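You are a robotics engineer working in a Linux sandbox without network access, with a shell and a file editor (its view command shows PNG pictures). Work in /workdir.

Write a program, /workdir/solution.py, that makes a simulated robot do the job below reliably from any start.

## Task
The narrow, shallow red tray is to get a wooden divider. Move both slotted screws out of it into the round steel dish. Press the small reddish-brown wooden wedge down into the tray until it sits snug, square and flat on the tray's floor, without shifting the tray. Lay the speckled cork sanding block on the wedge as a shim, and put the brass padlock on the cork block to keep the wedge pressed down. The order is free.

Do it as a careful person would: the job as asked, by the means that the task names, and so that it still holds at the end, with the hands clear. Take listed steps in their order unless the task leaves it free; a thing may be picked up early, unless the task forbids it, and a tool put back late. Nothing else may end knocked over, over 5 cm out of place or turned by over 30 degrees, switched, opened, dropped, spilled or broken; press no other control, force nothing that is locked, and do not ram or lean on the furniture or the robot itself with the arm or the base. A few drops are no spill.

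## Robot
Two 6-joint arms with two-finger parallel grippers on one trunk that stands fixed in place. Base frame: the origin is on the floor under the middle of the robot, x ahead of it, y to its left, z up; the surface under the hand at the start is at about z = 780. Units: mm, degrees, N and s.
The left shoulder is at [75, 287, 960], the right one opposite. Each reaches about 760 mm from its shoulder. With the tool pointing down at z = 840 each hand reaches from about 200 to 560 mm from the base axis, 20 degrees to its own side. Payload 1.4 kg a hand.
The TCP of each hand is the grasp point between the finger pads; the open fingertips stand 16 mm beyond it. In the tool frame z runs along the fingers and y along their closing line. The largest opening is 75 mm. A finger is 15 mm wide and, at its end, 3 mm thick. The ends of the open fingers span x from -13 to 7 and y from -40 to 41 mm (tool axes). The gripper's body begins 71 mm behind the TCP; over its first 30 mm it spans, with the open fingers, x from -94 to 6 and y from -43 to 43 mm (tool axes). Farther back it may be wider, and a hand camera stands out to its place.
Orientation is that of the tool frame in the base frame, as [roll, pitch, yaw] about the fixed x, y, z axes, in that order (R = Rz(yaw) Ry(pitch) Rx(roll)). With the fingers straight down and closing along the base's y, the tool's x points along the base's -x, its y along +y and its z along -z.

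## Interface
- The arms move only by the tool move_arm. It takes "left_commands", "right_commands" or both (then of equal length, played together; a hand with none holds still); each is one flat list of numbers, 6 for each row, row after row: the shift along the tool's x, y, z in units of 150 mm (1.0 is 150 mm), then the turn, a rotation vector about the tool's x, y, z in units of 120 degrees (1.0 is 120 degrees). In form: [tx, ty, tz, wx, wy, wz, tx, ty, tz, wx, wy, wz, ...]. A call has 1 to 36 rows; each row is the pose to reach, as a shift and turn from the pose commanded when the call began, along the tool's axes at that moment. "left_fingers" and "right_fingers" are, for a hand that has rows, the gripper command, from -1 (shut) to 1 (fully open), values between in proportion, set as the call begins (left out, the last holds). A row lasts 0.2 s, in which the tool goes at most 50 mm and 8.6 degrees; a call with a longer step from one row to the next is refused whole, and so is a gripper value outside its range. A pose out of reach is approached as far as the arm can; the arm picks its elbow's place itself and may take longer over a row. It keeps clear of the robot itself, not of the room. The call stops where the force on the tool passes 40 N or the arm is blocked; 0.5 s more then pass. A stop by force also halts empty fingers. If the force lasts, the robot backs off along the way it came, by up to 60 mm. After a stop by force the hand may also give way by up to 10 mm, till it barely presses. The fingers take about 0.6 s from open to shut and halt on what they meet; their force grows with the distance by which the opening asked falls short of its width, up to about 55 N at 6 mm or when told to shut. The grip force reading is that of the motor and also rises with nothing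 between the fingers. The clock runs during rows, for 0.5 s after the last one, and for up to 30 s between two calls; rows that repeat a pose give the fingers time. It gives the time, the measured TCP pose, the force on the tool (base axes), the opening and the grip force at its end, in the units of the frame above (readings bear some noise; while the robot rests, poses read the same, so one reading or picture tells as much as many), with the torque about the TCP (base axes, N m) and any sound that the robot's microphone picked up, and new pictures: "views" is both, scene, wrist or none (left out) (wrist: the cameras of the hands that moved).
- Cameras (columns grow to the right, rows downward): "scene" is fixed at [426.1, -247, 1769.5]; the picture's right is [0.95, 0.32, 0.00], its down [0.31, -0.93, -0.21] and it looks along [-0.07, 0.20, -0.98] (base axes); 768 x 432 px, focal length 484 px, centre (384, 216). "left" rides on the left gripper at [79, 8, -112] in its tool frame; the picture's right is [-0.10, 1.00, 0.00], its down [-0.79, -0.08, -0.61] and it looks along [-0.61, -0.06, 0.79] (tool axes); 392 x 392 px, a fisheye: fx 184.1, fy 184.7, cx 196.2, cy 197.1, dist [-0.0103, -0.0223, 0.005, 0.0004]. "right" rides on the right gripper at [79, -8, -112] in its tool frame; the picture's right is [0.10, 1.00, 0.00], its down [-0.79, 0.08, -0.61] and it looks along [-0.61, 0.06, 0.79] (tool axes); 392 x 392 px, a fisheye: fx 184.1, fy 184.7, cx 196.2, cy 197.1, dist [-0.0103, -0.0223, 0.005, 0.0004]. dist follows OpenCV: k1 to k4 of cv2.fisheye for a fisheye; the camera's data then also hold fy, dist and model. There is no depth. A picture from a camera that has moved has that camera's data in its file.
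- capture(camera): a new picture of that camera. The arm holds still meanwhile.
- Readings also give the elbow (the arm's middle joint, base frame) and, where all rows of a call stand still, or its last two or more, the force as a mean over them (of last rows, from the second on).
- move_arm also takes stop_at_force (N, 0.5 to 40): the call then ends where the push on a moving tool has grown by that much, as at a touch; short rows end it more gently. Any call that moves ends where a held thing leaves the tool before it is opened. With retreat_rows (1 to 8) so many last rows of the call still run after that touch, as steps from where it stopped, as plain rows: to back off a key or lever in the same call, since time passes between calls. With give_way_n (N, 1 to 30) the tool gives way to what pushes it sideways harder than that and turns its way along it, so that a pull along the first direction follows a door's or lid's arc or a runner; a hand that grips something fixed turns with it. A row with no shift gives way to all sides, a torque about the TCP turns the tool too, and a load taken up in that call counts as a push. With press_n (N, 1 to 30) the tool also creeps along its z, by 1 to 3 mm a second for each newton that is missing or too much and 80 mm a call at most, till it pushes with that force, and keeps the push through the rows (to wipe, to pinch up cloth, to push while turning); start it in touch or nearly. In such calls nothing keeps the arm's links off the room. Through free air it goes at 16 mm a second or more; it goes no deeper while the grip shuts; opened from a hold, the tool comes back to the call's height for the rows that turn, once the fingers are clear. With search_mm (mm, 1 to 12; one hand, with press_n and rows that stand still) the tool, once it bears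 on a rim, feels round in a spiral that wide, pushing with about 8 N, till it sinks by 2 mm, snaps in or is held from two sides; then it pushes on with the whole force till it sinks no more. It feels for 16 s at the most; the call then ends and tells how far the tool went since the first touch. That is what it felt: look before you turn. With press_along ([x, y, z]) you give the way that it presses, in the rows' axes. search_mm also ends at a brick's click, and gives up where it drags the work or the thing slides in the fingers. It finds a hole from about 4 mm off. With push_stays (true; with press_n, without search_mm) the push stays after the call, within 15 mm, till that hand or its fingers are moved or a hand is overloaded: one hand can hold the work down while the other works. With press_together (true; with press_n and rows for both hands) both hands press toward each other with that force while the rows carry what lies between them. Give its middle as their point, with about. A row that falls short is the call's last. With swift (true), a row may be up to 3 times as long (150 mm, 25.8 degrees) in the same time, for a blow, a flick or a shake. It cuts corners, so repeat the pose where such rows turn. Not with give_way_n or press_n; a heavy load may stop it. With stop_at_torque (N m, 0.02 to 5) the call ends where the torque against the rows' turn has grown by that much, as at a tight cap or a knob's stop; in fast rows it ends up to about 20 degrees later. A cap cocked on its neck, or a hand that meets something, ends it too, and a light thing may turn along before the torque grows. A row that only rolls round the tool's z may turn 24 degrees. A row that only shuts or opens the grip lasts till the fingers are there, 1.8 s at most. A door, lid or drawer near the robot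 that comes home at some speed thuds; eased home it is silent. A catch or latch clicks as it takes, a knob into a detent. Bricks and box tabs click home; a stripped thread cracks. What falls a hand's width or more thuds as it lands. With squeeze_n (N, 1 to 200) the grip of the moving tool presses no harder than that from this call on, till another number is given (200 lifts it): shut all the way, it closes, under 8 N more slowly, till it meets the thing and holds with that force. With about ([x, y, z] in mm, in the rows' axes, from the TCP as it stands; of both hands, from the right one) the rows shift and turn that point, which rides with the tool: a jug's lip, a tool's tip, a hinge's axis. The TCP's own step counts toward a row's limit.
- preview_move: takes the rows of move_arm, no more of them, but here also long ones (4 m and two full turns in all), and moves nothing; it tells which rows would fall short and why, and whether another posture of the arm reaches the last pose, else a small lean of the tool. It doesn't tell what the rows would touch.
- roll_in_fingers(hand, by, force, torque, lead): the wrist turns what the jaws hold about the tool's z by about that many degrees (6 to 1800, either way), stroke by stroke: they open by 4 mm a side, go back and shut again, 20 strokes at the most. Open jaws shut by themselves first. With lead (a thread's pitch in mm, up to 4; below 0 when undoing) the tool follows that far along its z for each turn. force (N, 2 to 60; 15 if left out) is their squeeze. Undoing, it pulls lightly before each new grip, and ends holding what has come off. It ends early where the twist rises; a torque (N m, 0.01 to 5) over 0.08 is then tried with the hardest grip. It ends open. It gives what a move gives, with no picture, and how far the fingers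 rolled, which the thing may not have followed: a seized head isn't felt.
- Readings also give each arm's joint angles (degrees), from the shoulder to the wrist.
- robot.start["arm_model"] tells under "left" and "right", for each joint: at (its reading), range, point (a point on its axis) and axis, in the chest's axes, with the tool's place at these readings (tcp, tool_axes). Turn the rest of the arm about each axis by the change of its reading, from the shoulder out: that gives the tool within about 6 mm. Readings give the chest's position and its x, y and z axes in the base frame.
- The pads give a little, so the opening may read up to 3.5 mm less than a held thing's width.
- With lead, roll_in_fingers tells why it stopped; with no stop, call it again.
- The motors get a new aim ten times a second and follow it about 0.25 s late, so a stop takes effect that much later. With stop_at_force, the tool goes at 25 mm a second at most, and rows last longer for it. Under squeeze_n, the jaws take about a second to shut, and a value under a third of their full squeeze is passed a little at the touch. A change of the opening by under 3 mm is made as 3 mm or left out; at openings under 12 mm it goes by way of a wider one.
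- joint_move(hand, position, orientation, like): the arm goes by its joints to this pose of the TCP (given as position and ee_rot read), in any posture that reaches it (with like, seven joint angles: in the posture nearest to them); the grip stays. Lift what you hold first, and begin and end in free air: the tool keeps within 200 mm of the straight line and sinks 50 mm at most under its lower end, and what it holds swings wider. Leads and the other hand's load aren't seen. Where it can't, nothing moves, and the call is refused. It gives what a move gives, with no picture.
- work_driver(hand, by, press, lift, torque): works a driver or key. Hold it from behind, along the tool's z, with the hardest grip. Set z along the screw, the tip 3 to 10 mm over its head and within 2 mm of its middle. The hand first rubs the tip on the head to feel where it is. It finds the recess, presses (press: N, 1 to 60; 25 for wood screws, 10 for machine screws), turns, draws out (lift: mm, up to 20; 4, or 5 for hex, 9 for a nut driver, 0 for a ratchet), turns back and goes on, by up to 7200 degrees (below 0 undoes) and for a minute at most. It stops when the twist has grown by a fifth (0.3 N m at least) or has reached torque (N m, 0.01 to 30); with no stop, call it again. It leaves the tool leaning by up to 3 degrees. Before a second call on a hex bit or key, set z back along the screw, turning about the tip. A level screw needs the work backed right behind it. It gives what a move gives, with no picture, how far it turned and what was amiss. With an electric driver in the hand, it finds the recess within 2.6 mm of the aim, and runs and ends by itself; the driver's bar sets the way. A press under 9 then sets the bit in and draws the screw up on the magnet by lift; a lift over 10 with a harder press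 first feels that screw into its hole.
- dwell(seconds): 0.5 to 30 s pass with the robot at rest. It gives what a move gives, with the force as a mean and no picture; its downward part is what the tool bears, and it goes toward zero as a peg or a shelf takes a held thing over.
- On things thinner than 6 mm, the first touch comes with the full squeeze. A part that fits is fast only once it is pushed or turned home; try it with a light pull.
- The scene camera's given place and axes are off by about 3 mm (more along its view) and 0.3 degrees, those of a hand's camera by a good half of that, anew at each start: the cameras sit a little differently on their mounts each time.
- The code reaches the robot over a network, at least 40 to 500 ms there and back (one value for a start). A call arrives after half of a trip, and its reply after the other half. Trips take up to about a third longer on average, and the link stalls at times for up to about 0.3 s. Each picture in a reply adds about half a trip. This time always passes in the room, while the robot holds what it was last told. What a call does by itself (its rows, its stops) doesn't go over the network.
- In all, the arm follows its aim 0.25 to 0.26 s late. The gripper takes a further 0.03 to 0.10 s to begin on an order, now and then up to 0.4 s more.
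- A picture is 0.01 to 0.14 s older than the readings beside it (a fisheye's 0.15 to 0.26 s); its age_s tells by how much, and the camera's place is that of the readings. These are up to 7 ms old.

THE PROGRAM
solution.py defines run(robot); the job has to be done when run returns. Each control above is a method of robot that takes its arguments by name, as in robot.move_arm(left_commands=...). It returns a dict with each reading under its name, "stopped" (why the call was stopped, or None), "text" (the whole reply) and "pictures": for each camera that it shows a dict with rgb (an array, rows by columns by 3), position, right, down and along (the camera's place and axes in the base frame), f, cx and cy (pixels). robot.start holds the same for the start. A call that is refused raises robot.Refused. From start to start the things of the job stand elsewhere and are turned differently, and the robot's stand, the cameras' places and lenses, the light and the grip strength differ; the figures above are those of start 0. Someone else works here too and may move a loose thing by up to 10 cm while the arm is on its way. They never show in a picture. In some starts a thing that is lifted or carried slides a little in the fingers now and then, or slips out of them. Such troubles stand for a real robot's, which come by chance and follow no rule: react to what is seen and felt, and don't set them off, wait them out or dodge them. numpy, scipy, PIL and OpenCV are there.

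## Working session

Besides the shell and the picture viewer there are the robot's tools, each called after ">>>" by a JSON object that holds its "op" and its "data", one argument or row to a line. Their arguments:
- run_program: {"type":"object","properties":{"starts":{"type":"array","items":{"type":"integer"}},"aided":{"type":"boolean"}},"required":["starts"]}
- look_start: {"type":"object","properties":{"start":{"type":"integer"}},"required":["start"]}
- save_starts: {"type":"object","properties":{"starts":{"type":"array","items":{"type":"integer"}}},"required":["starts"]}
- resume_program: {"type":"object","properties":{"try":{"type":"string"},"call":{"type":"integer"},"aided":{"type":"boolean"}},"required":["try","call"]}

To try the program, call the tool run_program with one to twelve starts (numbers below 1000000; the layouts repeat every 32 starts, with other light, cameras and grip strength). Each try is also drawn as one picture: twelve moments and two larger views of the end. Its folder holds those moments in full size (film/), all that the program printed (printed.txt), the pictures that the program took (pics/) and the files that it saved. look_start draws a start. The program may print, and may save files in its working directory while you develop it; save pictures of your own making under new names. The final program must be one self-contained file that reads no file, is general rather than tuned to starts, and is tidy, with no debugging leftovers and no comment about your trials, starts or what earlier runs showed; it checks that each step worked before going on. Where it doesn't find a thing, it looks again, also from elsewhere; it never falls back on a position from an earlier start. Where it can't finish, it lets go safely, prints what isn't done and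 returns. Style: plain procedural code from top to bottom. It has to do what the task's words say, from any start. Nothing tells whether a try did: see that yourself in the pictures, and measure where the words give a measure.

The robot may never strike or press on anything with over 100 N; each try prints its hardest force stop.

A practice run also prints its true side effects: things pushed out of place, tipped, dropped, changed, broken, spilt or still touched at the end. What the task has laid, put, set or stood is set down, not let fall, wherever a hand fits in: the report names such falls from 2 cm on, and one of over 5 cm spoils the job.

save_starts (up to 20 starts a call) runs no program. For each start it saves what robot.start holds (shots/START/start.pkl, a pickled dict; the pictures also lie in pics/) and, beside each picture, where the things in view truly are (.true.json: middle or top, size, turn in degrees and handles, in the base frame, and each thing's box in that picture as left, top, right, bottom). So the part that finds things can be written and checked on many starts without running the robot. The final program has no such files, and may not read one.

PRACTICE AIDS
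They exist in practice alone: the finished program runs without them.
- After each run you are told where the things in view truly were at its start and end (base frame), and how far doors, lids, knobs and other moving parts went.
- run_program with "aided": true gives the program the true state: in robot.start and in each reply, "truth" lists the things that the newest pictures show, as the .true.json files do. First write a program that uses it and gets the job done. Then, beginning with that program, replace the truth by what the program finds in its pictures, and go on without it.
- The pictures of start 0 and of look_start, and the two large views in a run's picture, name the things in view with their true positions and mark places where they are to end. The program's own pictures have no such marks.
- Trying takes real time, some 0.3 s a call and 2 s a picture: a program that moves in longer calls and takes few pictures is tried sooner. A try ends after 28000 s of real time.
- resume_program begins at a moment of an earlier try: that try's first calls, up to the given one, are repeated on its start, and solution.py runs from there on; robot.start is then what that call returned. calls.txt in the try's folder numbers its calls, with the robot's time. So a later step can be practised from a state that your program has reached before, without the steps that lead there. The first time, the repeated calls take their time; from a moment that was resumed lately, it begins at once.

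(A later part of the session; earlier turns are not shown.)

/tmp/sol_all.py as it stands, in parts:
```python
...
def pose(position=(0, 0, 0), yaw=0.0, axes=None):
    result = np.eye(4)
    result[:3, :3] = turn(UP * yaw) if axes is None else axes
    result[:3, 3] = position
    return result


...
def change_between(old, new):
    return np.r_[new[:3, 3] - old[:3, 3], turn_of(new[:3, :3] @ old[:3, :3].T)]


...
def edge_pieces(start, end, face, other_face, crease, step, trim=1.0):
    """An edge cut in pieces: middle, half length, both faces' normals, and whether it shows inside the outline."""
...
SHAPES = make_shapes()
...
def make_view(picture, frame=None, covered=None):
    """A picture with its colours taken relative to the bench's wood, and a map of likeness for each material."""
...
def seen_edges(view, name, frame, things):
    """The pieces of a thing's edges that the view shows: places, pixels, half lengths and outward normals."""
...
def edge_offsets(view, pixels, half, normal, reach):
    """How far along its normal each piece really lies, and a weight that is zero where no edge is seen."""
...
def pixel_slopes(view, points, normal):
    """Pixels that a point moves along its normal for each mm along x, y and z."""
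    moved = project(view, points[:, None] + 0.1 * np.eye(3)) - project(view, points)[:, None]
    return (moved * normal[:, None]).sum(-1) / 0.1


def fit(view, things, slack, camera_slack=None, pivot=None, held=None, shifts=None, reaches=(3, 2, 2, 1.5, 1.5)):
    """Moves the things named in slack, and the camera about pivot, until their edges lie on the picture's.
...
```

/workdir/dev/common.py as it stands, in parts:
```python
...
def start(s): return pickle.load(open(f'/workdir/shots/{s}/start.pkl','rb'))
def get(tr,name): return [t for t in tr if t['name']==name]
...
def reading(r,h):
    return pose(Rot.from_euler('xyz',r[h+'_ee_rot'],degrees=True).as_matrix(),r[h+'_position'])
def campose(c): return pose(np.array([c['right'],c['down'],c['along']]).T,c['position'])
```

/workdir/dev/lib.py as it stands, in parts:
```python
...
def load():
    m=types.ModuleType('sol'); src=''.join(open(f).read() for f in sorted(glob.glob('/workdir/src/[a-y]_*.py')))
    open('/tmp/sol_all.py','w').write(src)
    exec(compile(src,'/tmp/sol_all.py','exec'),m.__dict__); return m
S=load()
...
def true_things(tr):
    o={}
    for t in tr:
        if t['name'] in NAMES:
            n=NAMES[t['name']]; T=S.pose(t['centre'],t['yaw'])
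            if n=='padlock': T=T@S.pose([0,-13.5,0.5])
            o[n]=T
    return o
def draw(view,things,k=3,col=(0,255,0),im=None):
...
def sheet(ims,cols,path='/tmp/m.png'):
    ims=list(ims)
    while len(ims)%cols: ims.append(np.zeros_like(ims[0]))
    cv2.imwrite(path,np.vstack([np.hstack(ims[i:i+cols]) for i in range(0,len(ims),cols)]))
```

```bash
cd /workdir; cat dev/t_scene.py dev/t_over.py dev/t_fing.py dev/t_lag.py; ls runs runs/*| head -80; cat runs/005_start1/printed.txt | cut -c1-220 | head -70
```

```text
from lib import *
import time
for s in range(32):
    t0=time.time()
    st=start(s); tt=true_things(truth(s)); v=S.make_view(st['pictures']['scene'])
    found={}; o=f'{s:2d}'
    for n in ['tray','dish','cork','wedge','padlock']:
        sc,T=S.search(v,n,found)
        if T is None: o+=f' | {n} none'; continue
        found[n]=T; d=T[:3,3]-tt[n][:3,3]; dy=S.wrap(S.yaw_of(T)-S.yaw_of(tt[n]),S.YAW_RANGE[n])
        o+=f' | {n[:3]} {sc:.2f} {d[0]:5.1f} {d[1]:5.1f} {dy:5.1f}'
    print(o,f'{time.time()-t0:.1f}s')
from lib import *
ims=[]
for s in [24,27,10,8]:
    st=start(s); tt=true_things(truth(s)); v=S.make_view(st['pictures']['scene'])
    sh={n:S.best_shift(v,n,tt[n],tt,8)[1] for n in ['tray','dish','wedge']}
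    v2,pl,ch,met=S.fit(v,tt,{n:0.3*S.FLAT for n in tt},np.array([3,3,5,.3,.3,.3]),shifts=sh)
    print(s,ch,met)
    im=draw(v2,pl,4)
    for n in ['tray','cork','wedge','padlock']:
        u,w=(S.project(v2,pl[n][:3,3])*4).astype(int); r=240 if n in('tray','cork') else 130
        p=cv2.copyMakeBorder(im,300,300,300,300,cv2.BORDER_CONSTANT)
        ims.append(cv2.resize(p[w+300-r*3//4:w+300+r*3//4,u+300-r:u+300+r],(400,300),interpolation=cv2.INTER_AREA))
sheet(ims,4)
from lib import *
St=[start(s) for s in range(32)]
for h,sy in [('left',1),('right',-1)]:
    med=np.median(np.array([st['pictures'][h]['rgb'] for st in St]).astype(np.float32),0)
    Ms=np.array([np.linalg.inv(reading(st,h))@campose(st['pictures'][h]) for st in St]); M=Ms.mean(0); print(M)
    M[:3,3]=[79,8*sy,-112.2]
    v=S.make_view({**St[0]['pictures'][h],'rgb':med},M)
    R=med[...,0]
    for row in range(170,250,6):
        line=R[row,80:315]; d=np.diff(line); dark=line<115
        e=np.flatnonzero(np.diff(dark.astype(int)))
        out=[]
        for i in e:
            lo=max(i-3,0); w=abs(d[lo:i+4])**2; out.append(80.5+(np.arange(lo,lo+len(w))*w).sum()/w.sum())
        o=f'{h} {row} '
        for u in out:
            ray=S.rays(v,np.array([u,row])); c=M[:3,3]
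            sg=1 if u>196 else -1
            inner=(d[int(u-80.5)]<0)==(sg>0)
            P=c+ray*((sg*37.5-c[1])/ray[1]) if inner else c+ray*((5-c[0])/ray[0])
            o+=f" | {'in ' if inner else 'out'} {u:5.1f} x{P[0]:6.1f} t{abs(P[1])-37.5:5.1f} z{P[2]:6.1f}"
        print(o)
from lib import *
for s in [30]:
    st,L=pickle.load(open(f'../runs/005_start{s}/log.pkl','rb'))
    for h in ['right','left']:
        a=S.new_arm(st,h); sy=1 if h=='left' else -1; qp=None
        for e in L:
            if e.get('hand')!=h: continue
            r=e['r']; T=reading(r,h); q=S.joints_for(a,T)[0][0]; j=np.array(r[h+'_joint angles'])
            qj=np.array([-sy*j[0],j[1],j[3]-13.76,j[4]+13.76,sy*(90-j[5]),-sy*j[6]])
            Tj=S.tool_at(a,qj)
            cmd=q+e['lag']
            print(f"{e['tag'][:6]:6s} q-qj",np.round(q-qj,1),'pos',np.round(T[:3,3]-Tj[:3,3],1),'cmd-qj',np.round(cmd-qj,1),'dq',np.round(qj-qp,1) if qp is not None else '',f'el {qj[2]:.0f}')
            qp=qj
runs:
003_start24
004_start0
005_start1
005_start12
005_start20
005_start24
005_start3
005_start30

runs/003_start24:
pics

runs/004_start0:
calls.txt
film
film.png
log.pkl
pics
printed.txt
solution.py

runs/005_start1:
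calls.txt
film
film.png
log.pkl
pics
printed.txt
solution.py

runs/005_start12:
calls.txt
film
film.png
log.pkl
pics
printed.txt
solution.py

runs/005_start20:
calls.txt
film
film.png
log.pkl
pics
printed.txt
solution.py

runs/005_start24:
calls.txt
film
film.png
log.pkl
pics
printed.txt
solution.py

runs/005_start3:
calls.txt
film
film.png
log.pkl
pics
printed.txt
solution.py

runs/005_start30:
calls.txt
film
film.png
log.pkl
pics
printed.txt
solution.py
park left 4.2 miss [-0.1  1.   1.4] dq [ 75.21 -18.5   18.46  -9.04   4.86  74.49] lag [ 0.18 -0.79  0.82 -0.43  0.49  0.25] None
park right 8.0 miss [-0.9  0.2  1. ] dq [-62.65 -19.21  19.48  -8.65  -4.94 -62.32] lag [-0.28 -0.42  0.39 -0.31 -0.42 -0.16] None
wood offcut heading 2.1278924460462036 lean 14.009273926518706
wood offcut right 13.0 miss [-1.7  3.  -1.4] dq [ 62.48  49.02 -38.62 -15.78   4.86  31.  ] lag [-0.17  0.96 -1.03  0.11  0.26  0.11] None
wood offcut right 14.7 miss [-2.5  0.8 -2. ] dq [-0.22  1.52  4.41 -5.43 -0.06  0.07] lag [-0.45  0.8   0.33 -0.39 -0.28 -0.57] None
wood offcut right 16.3 miss [-3.4  0.2 -3.3] dq [-0.05  1.4   3.01 -4.31 -0.11 -0.04] lag [-0.41  0.83 -0.02 -0.17 -0.17 -0.52] None
up right 18.0 miss [1.2 1.4 2.1] dq [-0.05 -2.57 -8.82 10.78  0.27 -0.04] lag [-0.36 -1.19  0.37 -0.24  0.16 -0.48] None
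sanding block heading -64.05126971046593 lean 13.972988942744877
sanding block right 21.8 miss [-2.8  0.2 -0.6] dq [-17.23  -5.46   8.02   6.07  12.86  65.09] lag [-0.34 -1.08  0.78 -0.45  0.32  0.15] None
sanding block right 23.4 miss [ 0.7  0.3 -2. ] dq [-0.01  1.86  4.2  -6.62  0.18 -0.12] lag [-0.33  0.36  1.05 -0.51  0.14 -0.33] None
sanding block right 25.1 miss [-1.6  0.  -3. ] dq [-0.12  1.46  2.97 -4.04 -0.37 -0.04] lag [-0.21  0.41  0.73 -0.64 -0.09 -0.29] None
up right 26.7 miss [ 0.1 -0.2  1. ] dq [ 0.02 -3.54 -7.16 10.04  0.23 -0.02] lag [-0.23 -0.86 -0.43  0.16  0.28 -0.27] None
red screw tray heading -0.7913752484950471 lean 37.19012337471381
red screw tray right 31.2 miss [2.6 1.8 2. ] dq [ 10.5   24.19 -35.09 -20.4  -11.9  -62.22] lag [ 0.17  0.15  1.11 -0.9  -0.39 -0.41] None
red screw tray right 32.9 miss [ -2.8  -1.6 -13.2] dq [-0.15  0.52  8.64 -7.66 -0.21 -0.11] lag [-0.18  0.08 -0.36  0.34 -0.18 -0.3 ] None
red screw tray right 34.5 miss [-1.3  0.3 -2.9] dq [ 0.19  0.61  1.76 -2.97  0.22 -0.25] lag [ 0.13  0.51  0.91 -0.76  0.2  -0.05] None
fine right 36.0 miss [ 0.21 -0.21 -1.69] dq [ 0.18 -0.08  0.83 -1.53  1.12  0.54] lag [ 0.36 -0.92  0.2   0.17  0.6   0.28] None
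fine right 37.7 miss [-0.6   0.18 -1.3 ] dq [-0.41  0.85 -2.52  2.46 -0.38 -0.08] lag [-0.23  1.14 -1.41  1.01 -0.08 -0.28] None
fine right 39.2 miss [-1.31 -1.48 -7.33] dq [-0.2  -0.98  3.12 -1.46 -1.09  0.17] lag [-0.14 -1.56  0.48 -0.24 -0.19  0.36] None
fine right 40.8 miss [3.1  1.15 3.32] dq [ 0.58  1.   -4.65  2.76  0.42 -0.67] lag [ 0.27  0.56  0.59  0.06  0.27 -0.58] None
fine right 42.2 miss [-3.77 -0.66 -6.98] dq [ 0.06 -1.02  4.72 -2.8   0.25  0.22] lag [ 0.21 -1.27  0.14 -0.54  0.4   0.28] None
fine right 43.8 miss [-2.57 -1.45 -6.38] dq [-0.54 -0.34  0.89 -1.46 -1.34 -0.6 ] lag [-0.21 -1.38  0.46 -0.64 -0.27 -0.2 ] None
up right 45.5 miss [ 1.5  1.4 -0.6] dq [  0.31  -0.8  -11.84  12.14   0.97   0.48] lag [0.15 0.39 0.16 0.32 0.24 0.49] None
park right 50.9 miss [-1.6  0.9 -0.8] dq [-55.49 -67.59  66.49  30.09  -6.19 -33.35] lag [-0.13 -0.47  0.04  0.5  -0.14 -0.18] None
padlock heading 2.727954646126136 lean 1.0736810588916956
padlock left 55.3 miss [-1.6  0.2 -2.4] dq [-59.85  50.48 -40.1   -2.95  -5.11 -35.23] lag [-0.25  1.39 -1.99  0.68 -0.5  -0.37] None
padlock left 57.0 miss [-2.  -0.4 -3. ] dq [-0.11  1.88  3.82 -5.3  -0.09 -0.21] lag [-0.14  0.84 -0.03  0.08 -0.41 -0.16] None
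padlock left 58.6 miss [-1.9  1.6 -3.3] dq [ 0.21  1.51  2.57 -3.87 -0.09  0.01] lag [ 0.15  0.74  0.03 -0.09 -0.32  0.43] None
up left 60.2 miss [-0.3 -0.6  1.3] dq [-0.21 -3.09 -7.77 10.26 -0.02  0.29] lag [-0.11 -0.71 -0.61  0.3  -0.3   0.14] None
steel dish heading 2.914110692249505 lean 36.42117781303408
steel dish left 63.1 miss [-1.   0.2  0.3] dq [  4.32  15.29 -23.61 -26.63  -2.14  -0.66] lag [ 0.31  0.94 -0.52 -0.71 -0.04  0.07] None
steel dish left 64.7 miss [-1.7  0.8  0.4] dq [ 0.11 -0.08  6.96 -6.9   0.39  0.25] lag [ 0.2   1.33 -0.04 -0.36  0.17  0.42] None
steel dish left 66.4 miss [-2.2 -0.4  0.6] dq [-0.19  1.22  2.55 -3.56 -0.23  0.08] lag [-0.11  1.06  0.6  -0.94 -0.2   0.34] None
up left 68.2 miss [ 0.8  1.6 -1.5] dq [ 0.41 -1.05 -9.19  9.81  0.5   0.18] lag [-0.02 -0.98 -0.84  0.64 -0.14  0.15] None
park left 73.7 miss [-1.4 -3.6 -0.7] dq [ 54.74 -66.97  65.94  28.73   6.92  34.72] lag [ 0.74  0.01 -0.36  0.68  0.35  0.81] None
```

View /workdir/start0/pics/000_scene.png

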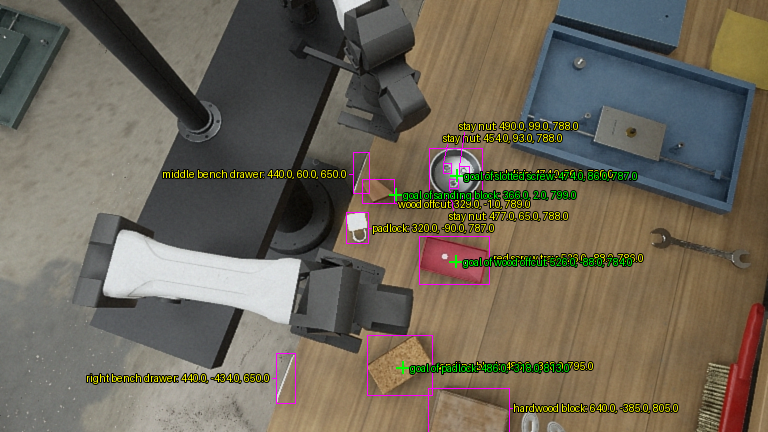

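```bash
cd /workdir/dev; cat > t_show.py <<'E'
from lib import *
s=int(sys.argv[1])
st,L=pickle.load(open(f'../runs/005_start{s}/log.pkl','rb'))
ims=[]
for e in L:
    h=e.get('hand')
    if not h or h not in e['r'].get('pictures',{}): continue
    p=e['r']['pictures'][h]; v=S.make_view(p); tt=true_things(e['r']['truth'])
    im=draw(v,tt,1); cv2.putText(im,e['tag'][:6]+h[0],(5,15),0,.5,(255,255,255)); ims.append(im)
print(len(ims))
sheet(ims[:20],5)
E
python t_show.py 3
```

```text
26
```

View /tmp/m.png

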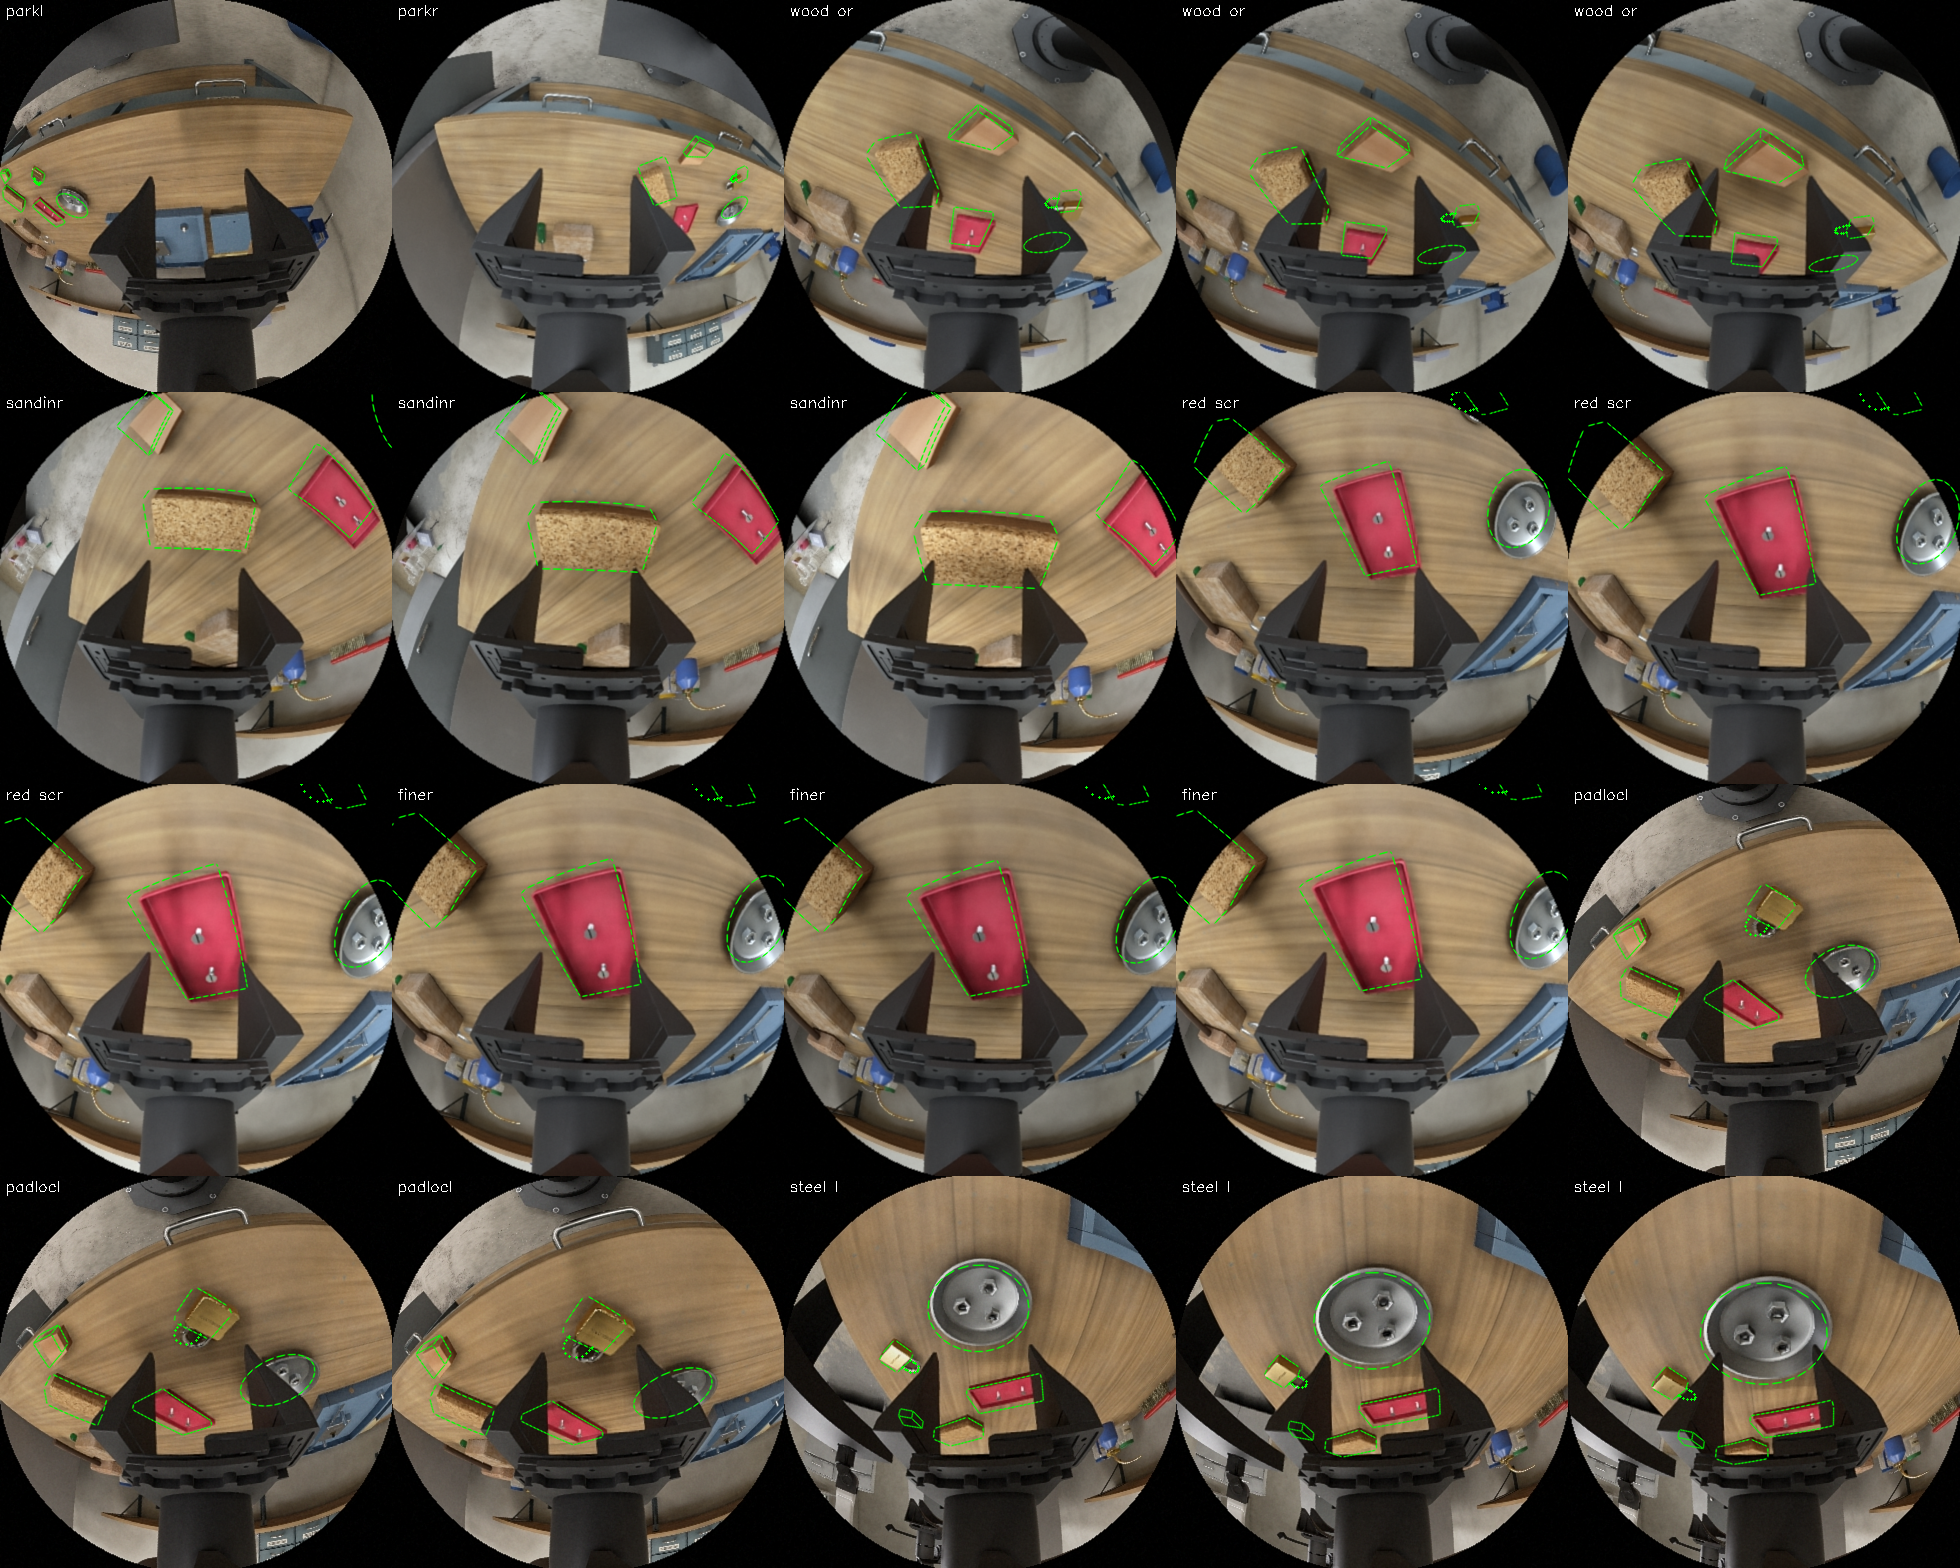

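```bash
cd /workdir/dev; head -c 1500 ../runs/005_start3/calls.txt; cat > t_mount.py <<'E'
from lib import *
Z=np.array([16,14,10,6,2.5,-2.5,-7,-11,-15,-19.5,-24,-28,-36,-44])
XB=np.interp(-Z,[-16,-14,-10,-6,-2.5,2.5,11,19.5,28,44],[-5,-6,-9.2,-12.6,-16.5,-20,-25.5,-30.5,-35.8,-45])
TH=np.interp(-Z,[-16,-14,-4,7,14,26,44],[3,4,5.6,7.5,9.7,15,22.6])
def shape(XB,TH):
    e=[];ids=[]
    for side in (1,-1):
        back=np.c_[XB,np.full(len(Z),side*37.5),Z]; front=np.c_[np.full(len(Z),5.),side*(37.5+TH),Z]
        for k,(line,n) in enumerate(((back,11),(front,13))):
            for i in range(n):
                e+=S.edge_pieces(line[i],line[i+1],[1,0,0],[-1,0,0],False,100,0); ids.append((k,i,side))
    return {'edges':np.array(e),'corners':np.array([[0,0,0.]]),'solids':[]},ids
D=[]
for s in range(32):
    st=start(s)
    for h in ('left','right'): D.append((s,h,reading(st,h),st['pictures'][h]))
NOM={}
for h,sy in (('left',1),('right',-1)):
    Ms=np.array([np.linalg.inv(T)@campose(p) for s,hh,T,p in D if hh==h]); M=Ms.mean(0); print(h,M[:3,3],Ms[:,:3,3].std(0),S.Rotation.from_matrix(M[:3,:3]).as_euler('xyz',degrees=True))
    NOM[h]=S.pose([79,8*sy,-112.2],axes=S.Rotation.from_matrix(M[:3,:3]).as_matrix())
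V=[S.make_view(p,T@NOM[h]) for s,h,T,p in D]
for it in range(5):
    S.SHAPES['fingers'],ids=shape(XB,TH); res=[];ch=[];mets=[]
    for (s,h,T,p),v in zip(D,V):
        v2,pl,c,met=S.fit(v,{'fingers':T},{'fingers':np.zeros(6)},np.array([1.5,1.5,1.5,.2,.2,.2]),reaches=(4,3,2,1.5,1.5))
        ch.append(S.change_between(NOM[h],np.linalg.inv(T)@v2['pose'])); mets.append(met['fingers'][0])
        P,px,half,nr,ol=S.seen_edges(v2,'fingers',T,{}); miss,w,_=S.edge_offsets(v2,px,half,nr,1.5)
        sl=S.pixel_slopes(v2,P,nr)@T[:3,:3]
        res.append([miss[j]/(sl[j,0] if k==0 else sl[j,1]*side) if w[j]>.5 else np.nan for j,(k,i,side) in enumerate(ids)])
    res=np.array(res); ch=np.array(ch); m=np.nanmedian(res.reshape(-1,24),0)
    print(it,'mean',ch[0::2].mean(0),ch[1::2].mean(0),'sd',ch.std(0),'met',np.min(mets),np.mean(mets)); print(m)
    mid=(Z[1:]+Z[:-1])/2
    XB=XB+np.interp(-Z,-mid[:11],m[:11]); TH=TH+np.interp(-Z,-mid[:13],m[11:])
print(Z);print(XB);print(TH)
print(np.nanstd(res.reshape(-1,24),0))
given=np.array([S.change_between(NOM[h],np.linalg.inv(T)@campose(p)) for s,h,T,p in D])
print([np.corrcoef(given[:,i],ch[:,i])[0,1].round(2) for i in range(6)], given.std(0))
E
python t_mount.py
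```

```text
1 4.8 s move_arm
2 7.8 s move_arm
3 7.9 s capture
4 11.3 s move_arm
5 13.0 s move_arm
6 14.6 s move_arm
7 16.2 s move_arm
8 20.4 s move_arm
9 22.0 s move_arm
10 23.6 s move_arm
11 25.3 s move_arm
12 28.3 s move_arm
13 29.9 s move_arm
14 31.5 s move_arm
15 33.0 s move_arm
16 34.5 s move_arm
17 36.0 s move_arm
18 37.5 s move_arm
19 39.0 s move_arm
20 40.5 s move_arm
21 42.2 s move_arm
22 46.8 s move_arm
23 52.0 s move_arm
24 53.6 s move_arm
25 55.2 s move_arm
26 56.8 s move_arm
27 60.4 s move_arm
28 62.0 s move_arm
29 63.7 s move_arm
30 65.3 s move_arm
31 68.1 s move_arm
32 69.7 s move_arm
33 71.3 s move_arm
34 72.8 s move_arm
35 74.4 s move_arm
36 75.8 s move_arm
37 77.4 s move_arm
38 78.8 s move_arm
39 80.4 s move_arm
40 82.0 s move_arm
41 87.4 s move_arm
42 88.8 s move_arm
left [  78.82    7.63 -112.06] [0.89 0.7  0.17] [-37.75  -0.01  95.61]
right [  79.14   -7.92 -112.41] [0.77 0.82 0.16] [-37.75  -0.01  84.41]
0 mean [ 0.11 -0.15  0.27  0.01 -0.01  0.01] [-0.21  0.12  0.64 -0.09  0.    0.05] sd [1.36 0.92 1.38 0.07 0.05 0.05] met 0.7192802429199219 0.9877767525613308
[ 0.23 -0.2  -0.56 -0.24  0.1   0.47  0.52  0.46  0.51 -0.01 -0.07  0.19 -0.13 -0.06 -0.02  0.04  0.08 -0.05  0.02  0.12  0.01 -0.05 -0.08 -0.09]
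1 mean [ 0.12 -0.15  0.16  0.01 -0.    0.  ] [-0.2   0.12  0.56 -0.09  0.01  0.05] sd [1.37 0.93 1.4  0.07 0.05 0.05] met 0.7193280855814616 0.988406987239917
[ 0.17  0.   -0.02  0.16  0.06  0.1   0.12  0.13  0.26 -0.03  0.07  0.01 -0.1   0.01  0.01  0.01  0.04 -0.03 -0.01  0.04 -0.02 -0.03 -0.03 -0.02]
2 mean [ 0.14 -0.15  0.08  0.01 -0.01  0.  ] [-0.18  0.12  0.48 -0.09  0.01  0.05] sd [1.37 0.93 1.4  0.07 0.05 0.05] met 0.7192761103312174 0.9881059502561886
[ 0.15  0.04  0.04  0.14  0.03  0.07  0.07  0.06  0.22  0.02  0.14  0.04 -0.05  0.03  0.   -0.    0.03 -0.02 -0.02  0.02 -0.02  0.   -0.02 -0.  ]
3 mean [ 0.16 -0.15  0.02  0.01 -0.01  0.  ] [-0.17  0.12  0.41 -0.09  0.01  0.05] sd [1.37 0.93 1.4  0.07 0.05 0.05] met 0.7194250424702963 0.9881033909817537
[ 0.17  0.04  0.04  0.15  0.03  0.06  0.06  0.05  0.18 -0.01  0.12  0.01 -0.05  0.04 -0.   -0.01  0.03 -0.01 -0.02  0.01 -0.01 -0.   -0.01  0.01]
4 mean [ 0.18 -0.15 -0.04  0.01 -0.01  0.  ] [-0.14  0.12  0.36 -0.09  0.    0.05] sd [1.37 0.93 1.4  0.07 0.05 0.05] met 0.7193053563435873 0.9890854445596535
[ 0.13  0.04  0.01  0.12  0.    0.08  0.07  0.01  0.1  -0.03  0.11  0.   -0.05  0.03  0.01 -0.01  0.02 -0.01 -0.01  0.02 -0.01  0.01 -0.01  0.  ]
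[ 16.   14.   10.    6.    2.5  -2.5  -7.  -11.  -15.  -19.5 -24.  -28.  -36.  -44. ]
[ -4.14  -5.46  -9.48 -12.65 -16.22 -19.49 -22.11 -24.73 -26.87 -29.89 -33.14 -35.43 -40.03 -44.63]
[ 3.25  4.04  4.47  5.3   5.87  6.84  7.52  8.67 10.23 12.21 14.05 15.75 19.1  22.49]
[1.29 0.72 0.56 0.73 0.74 0.97 1.07 0.92 1.2  1.6  1.93 0.3  0.22 0.2  0.19 0.19 0.2  0.19 0.17 0.16 0.16 0.17 0.15 0.18]
[np.float64(0.09), np.float64(-0.04), np.float64(-0.04), np.float64(-0.09), np.float64(0.08), np.float64(-0.13)] [0.85 0.79 0.24 0.06 0.07 0.06]
```

```bash
cd /workdir/dev; cat > t_m2.py <<'E'
from lib import *
for s in [1,3,12,20]:
    st,L=pickle.load(open(f'../runs/005_start{s}/log.pkl','rb'))
    for h in ('left','right'):
        Ms=[np.linalg.inv(reading(e['r'],h))@campose(e['r']['pictures'][h]) for e in L if e.get('hand')==h and h in e['r'].get('pictures',{})]
        M0=np.linalg.inv(reading(st,h))@campose(st['pictures'][h])
        c=np.array([S.change_between(M0,M) for M in Ms]); print(s,h,M0[:3,3],c.mean(0),c.std(0))
e=L[3]; print({k:v for k,v in e['r'].items() if k not in('pictures','truth')}); print({k:v for k,v in e['r']['pictures']['right'].items() if k!='rgb'})
E
python t_m2.py
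```

```text
1 left [  79.11    6.89 -111.98] [-0.29 -0.19 -0.2  -0.04  0.02 -0.01] [0.29 0.11 0.11 0.04 0.02 0.03]
1 right [  80.02   -7.78 -112.51] [-0.23  0.01 -0.29  0.02 -0.03 -0.01] [0.25 0.45 0.26 0.04 0.03 0.04]
3 left [  77.77    7.69 -112.18] [ 0.64  0.43  0.43 -0.03 -0.01 -0.04] [0.28 0.43 0.23 0.06 0.03 0.03]
3 right [  79.21   -8.72 -112.31] [-0.46  0.21 -0.07 -0.02  0.04 -0.02] [0.41 0.24 0.21 0.07 0.03 0.03]
12 left [  77.54    7.82 -112.2 ] [1.07 0.81 0.3  0.01 0.03 0.05] [0.37 0.36 0.24 0.04 0.05 0.03]
12 right [  78.31   -8.91 -112.54] [ 0.38  0.3   0.12  0.06 -0.03  0.04] [0.49 0.53 0.24 0.05 0.05 0.03]
20 left [  78.15    7.72 -112.23] [ 0.03 -0.19  0.23  0.03 -0.01  0.05] [0.23 0.56 0.14 0.09 0.03 0.04]
20 right [  79.01   -8.68 -112.54] [-0.23  0.19  0.14  0.    0.01 -0.03] [0.41 0.21 0.11 0.06 0.03 0.03]
{'stopped': None, 'text': "t: 12.8\nleft_position: [258.5, 441.8, 991.1]\nleft_ee_rot: [179.9, 10.1, -179.7]\nleft_wrist_force: [1.6, 0.4, 1.4]\nleft_mean force: [2.03, 0.7, 1.34]\nleft_wrist_torque: [-0.03, 0.04, 0.04]\nleft_finger_gap: 75.0\nleft_gripper_force: 0.0\nleft_joint angles: [-33.6, -5.9, 0.0, 106.7, 70.7, 84.5, -32.9]\nleft_elbow: [54.1, 296.1, 1223.0]\nright_position: [398.2, -103.3, 880.5]\nright_ee_rot: [180.0, 14.1, -147.8]\nright_wrist_force: [-6.0, -3.9, -1.7]\nright_mean force: [-5.28, -3.18, -0.51]\nright_wrist_torque: [0.02, -0.03, -0.01]\nright_finger_gap: 75.0\nright_gripper_force: 0.0\nright_joint angles: [30.2, 25.7, 0.0, 95.1, 45.2, 89.6, -1.9]\nright_elbow: [175.9, -231.9, 1198.1]\nright joints allow a turn about the tool's z of: [120.0, -120.0]\nchest position: [-0.0, -0.0, 959.9]\nchest axes: [[1.0, 0.0, 0.0], [0.0, 1.0, 0.0], [0.0, 0.0, 1.0]]", 't': 12.8, 'left_position': [258.5, 441.8, 991.1], 'left_ee_rot': [179.9,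 10.1, -179.7], 'left_wrist_force': [1.6, 0.4, 1.4], 'left_mean force': [2.03, 0.7, 1.34], 'left_wrist_torque': [-0.03, 0.04, 0.04], 'left_finger_gap': 75.0, 'left_gripper_force': 0.0, 'left_joint angles': [-33.6, -5.9, 0.0, 106.7, 70.7, 84.5, -32.9], 'left_elbow': [54.1, 296.1, 1223.0], 'right_position': [398.2, -103.3, 880.5], 'right_ee_rot': [180.0, 14.1, -147.8], 'right_wrist_force': [-6.0, -3.9, -1.7], 'right_mean force': [-5.28, -3.18, -0.51], 'right_wrist_torque': [0.02, -0.03, -0.01], 'right_finger_gap': 75.0, 'right_gripper_force': 0.0, 'right_joint angles': [30.2, 25.7, 0.0, 95.1, 45.2, 89.6, -1.9], 'right_elbow': [175.9, -231.9, 1198.1], "right joints allow a turn about the tool's z of": [120.0, -120.0], 'chest position': [-0.0, -0.0, 959.9], 'chest axes': [[1.0, 0.0, 0.0], [0.0, 1.0, 0.0], [0.0, 0.0, 1.0]]}
{'position': array([ 314.7, -165.9,  970.4]), 'right': array([-0.61,  0.79, -0.02]), 'down': array([0.48, 0.39, 0.78]), 'along': array([ 0.63,  0.47, -0.62]), 'f': 184.1, 'cx': 196.2, 'cy': 197.1, 'fy': 184.7, 'dist': array([-0.01, -0.02,  0.01,  0.  ]), 'model': 'fisheye', 'age_s': 0.232}
```

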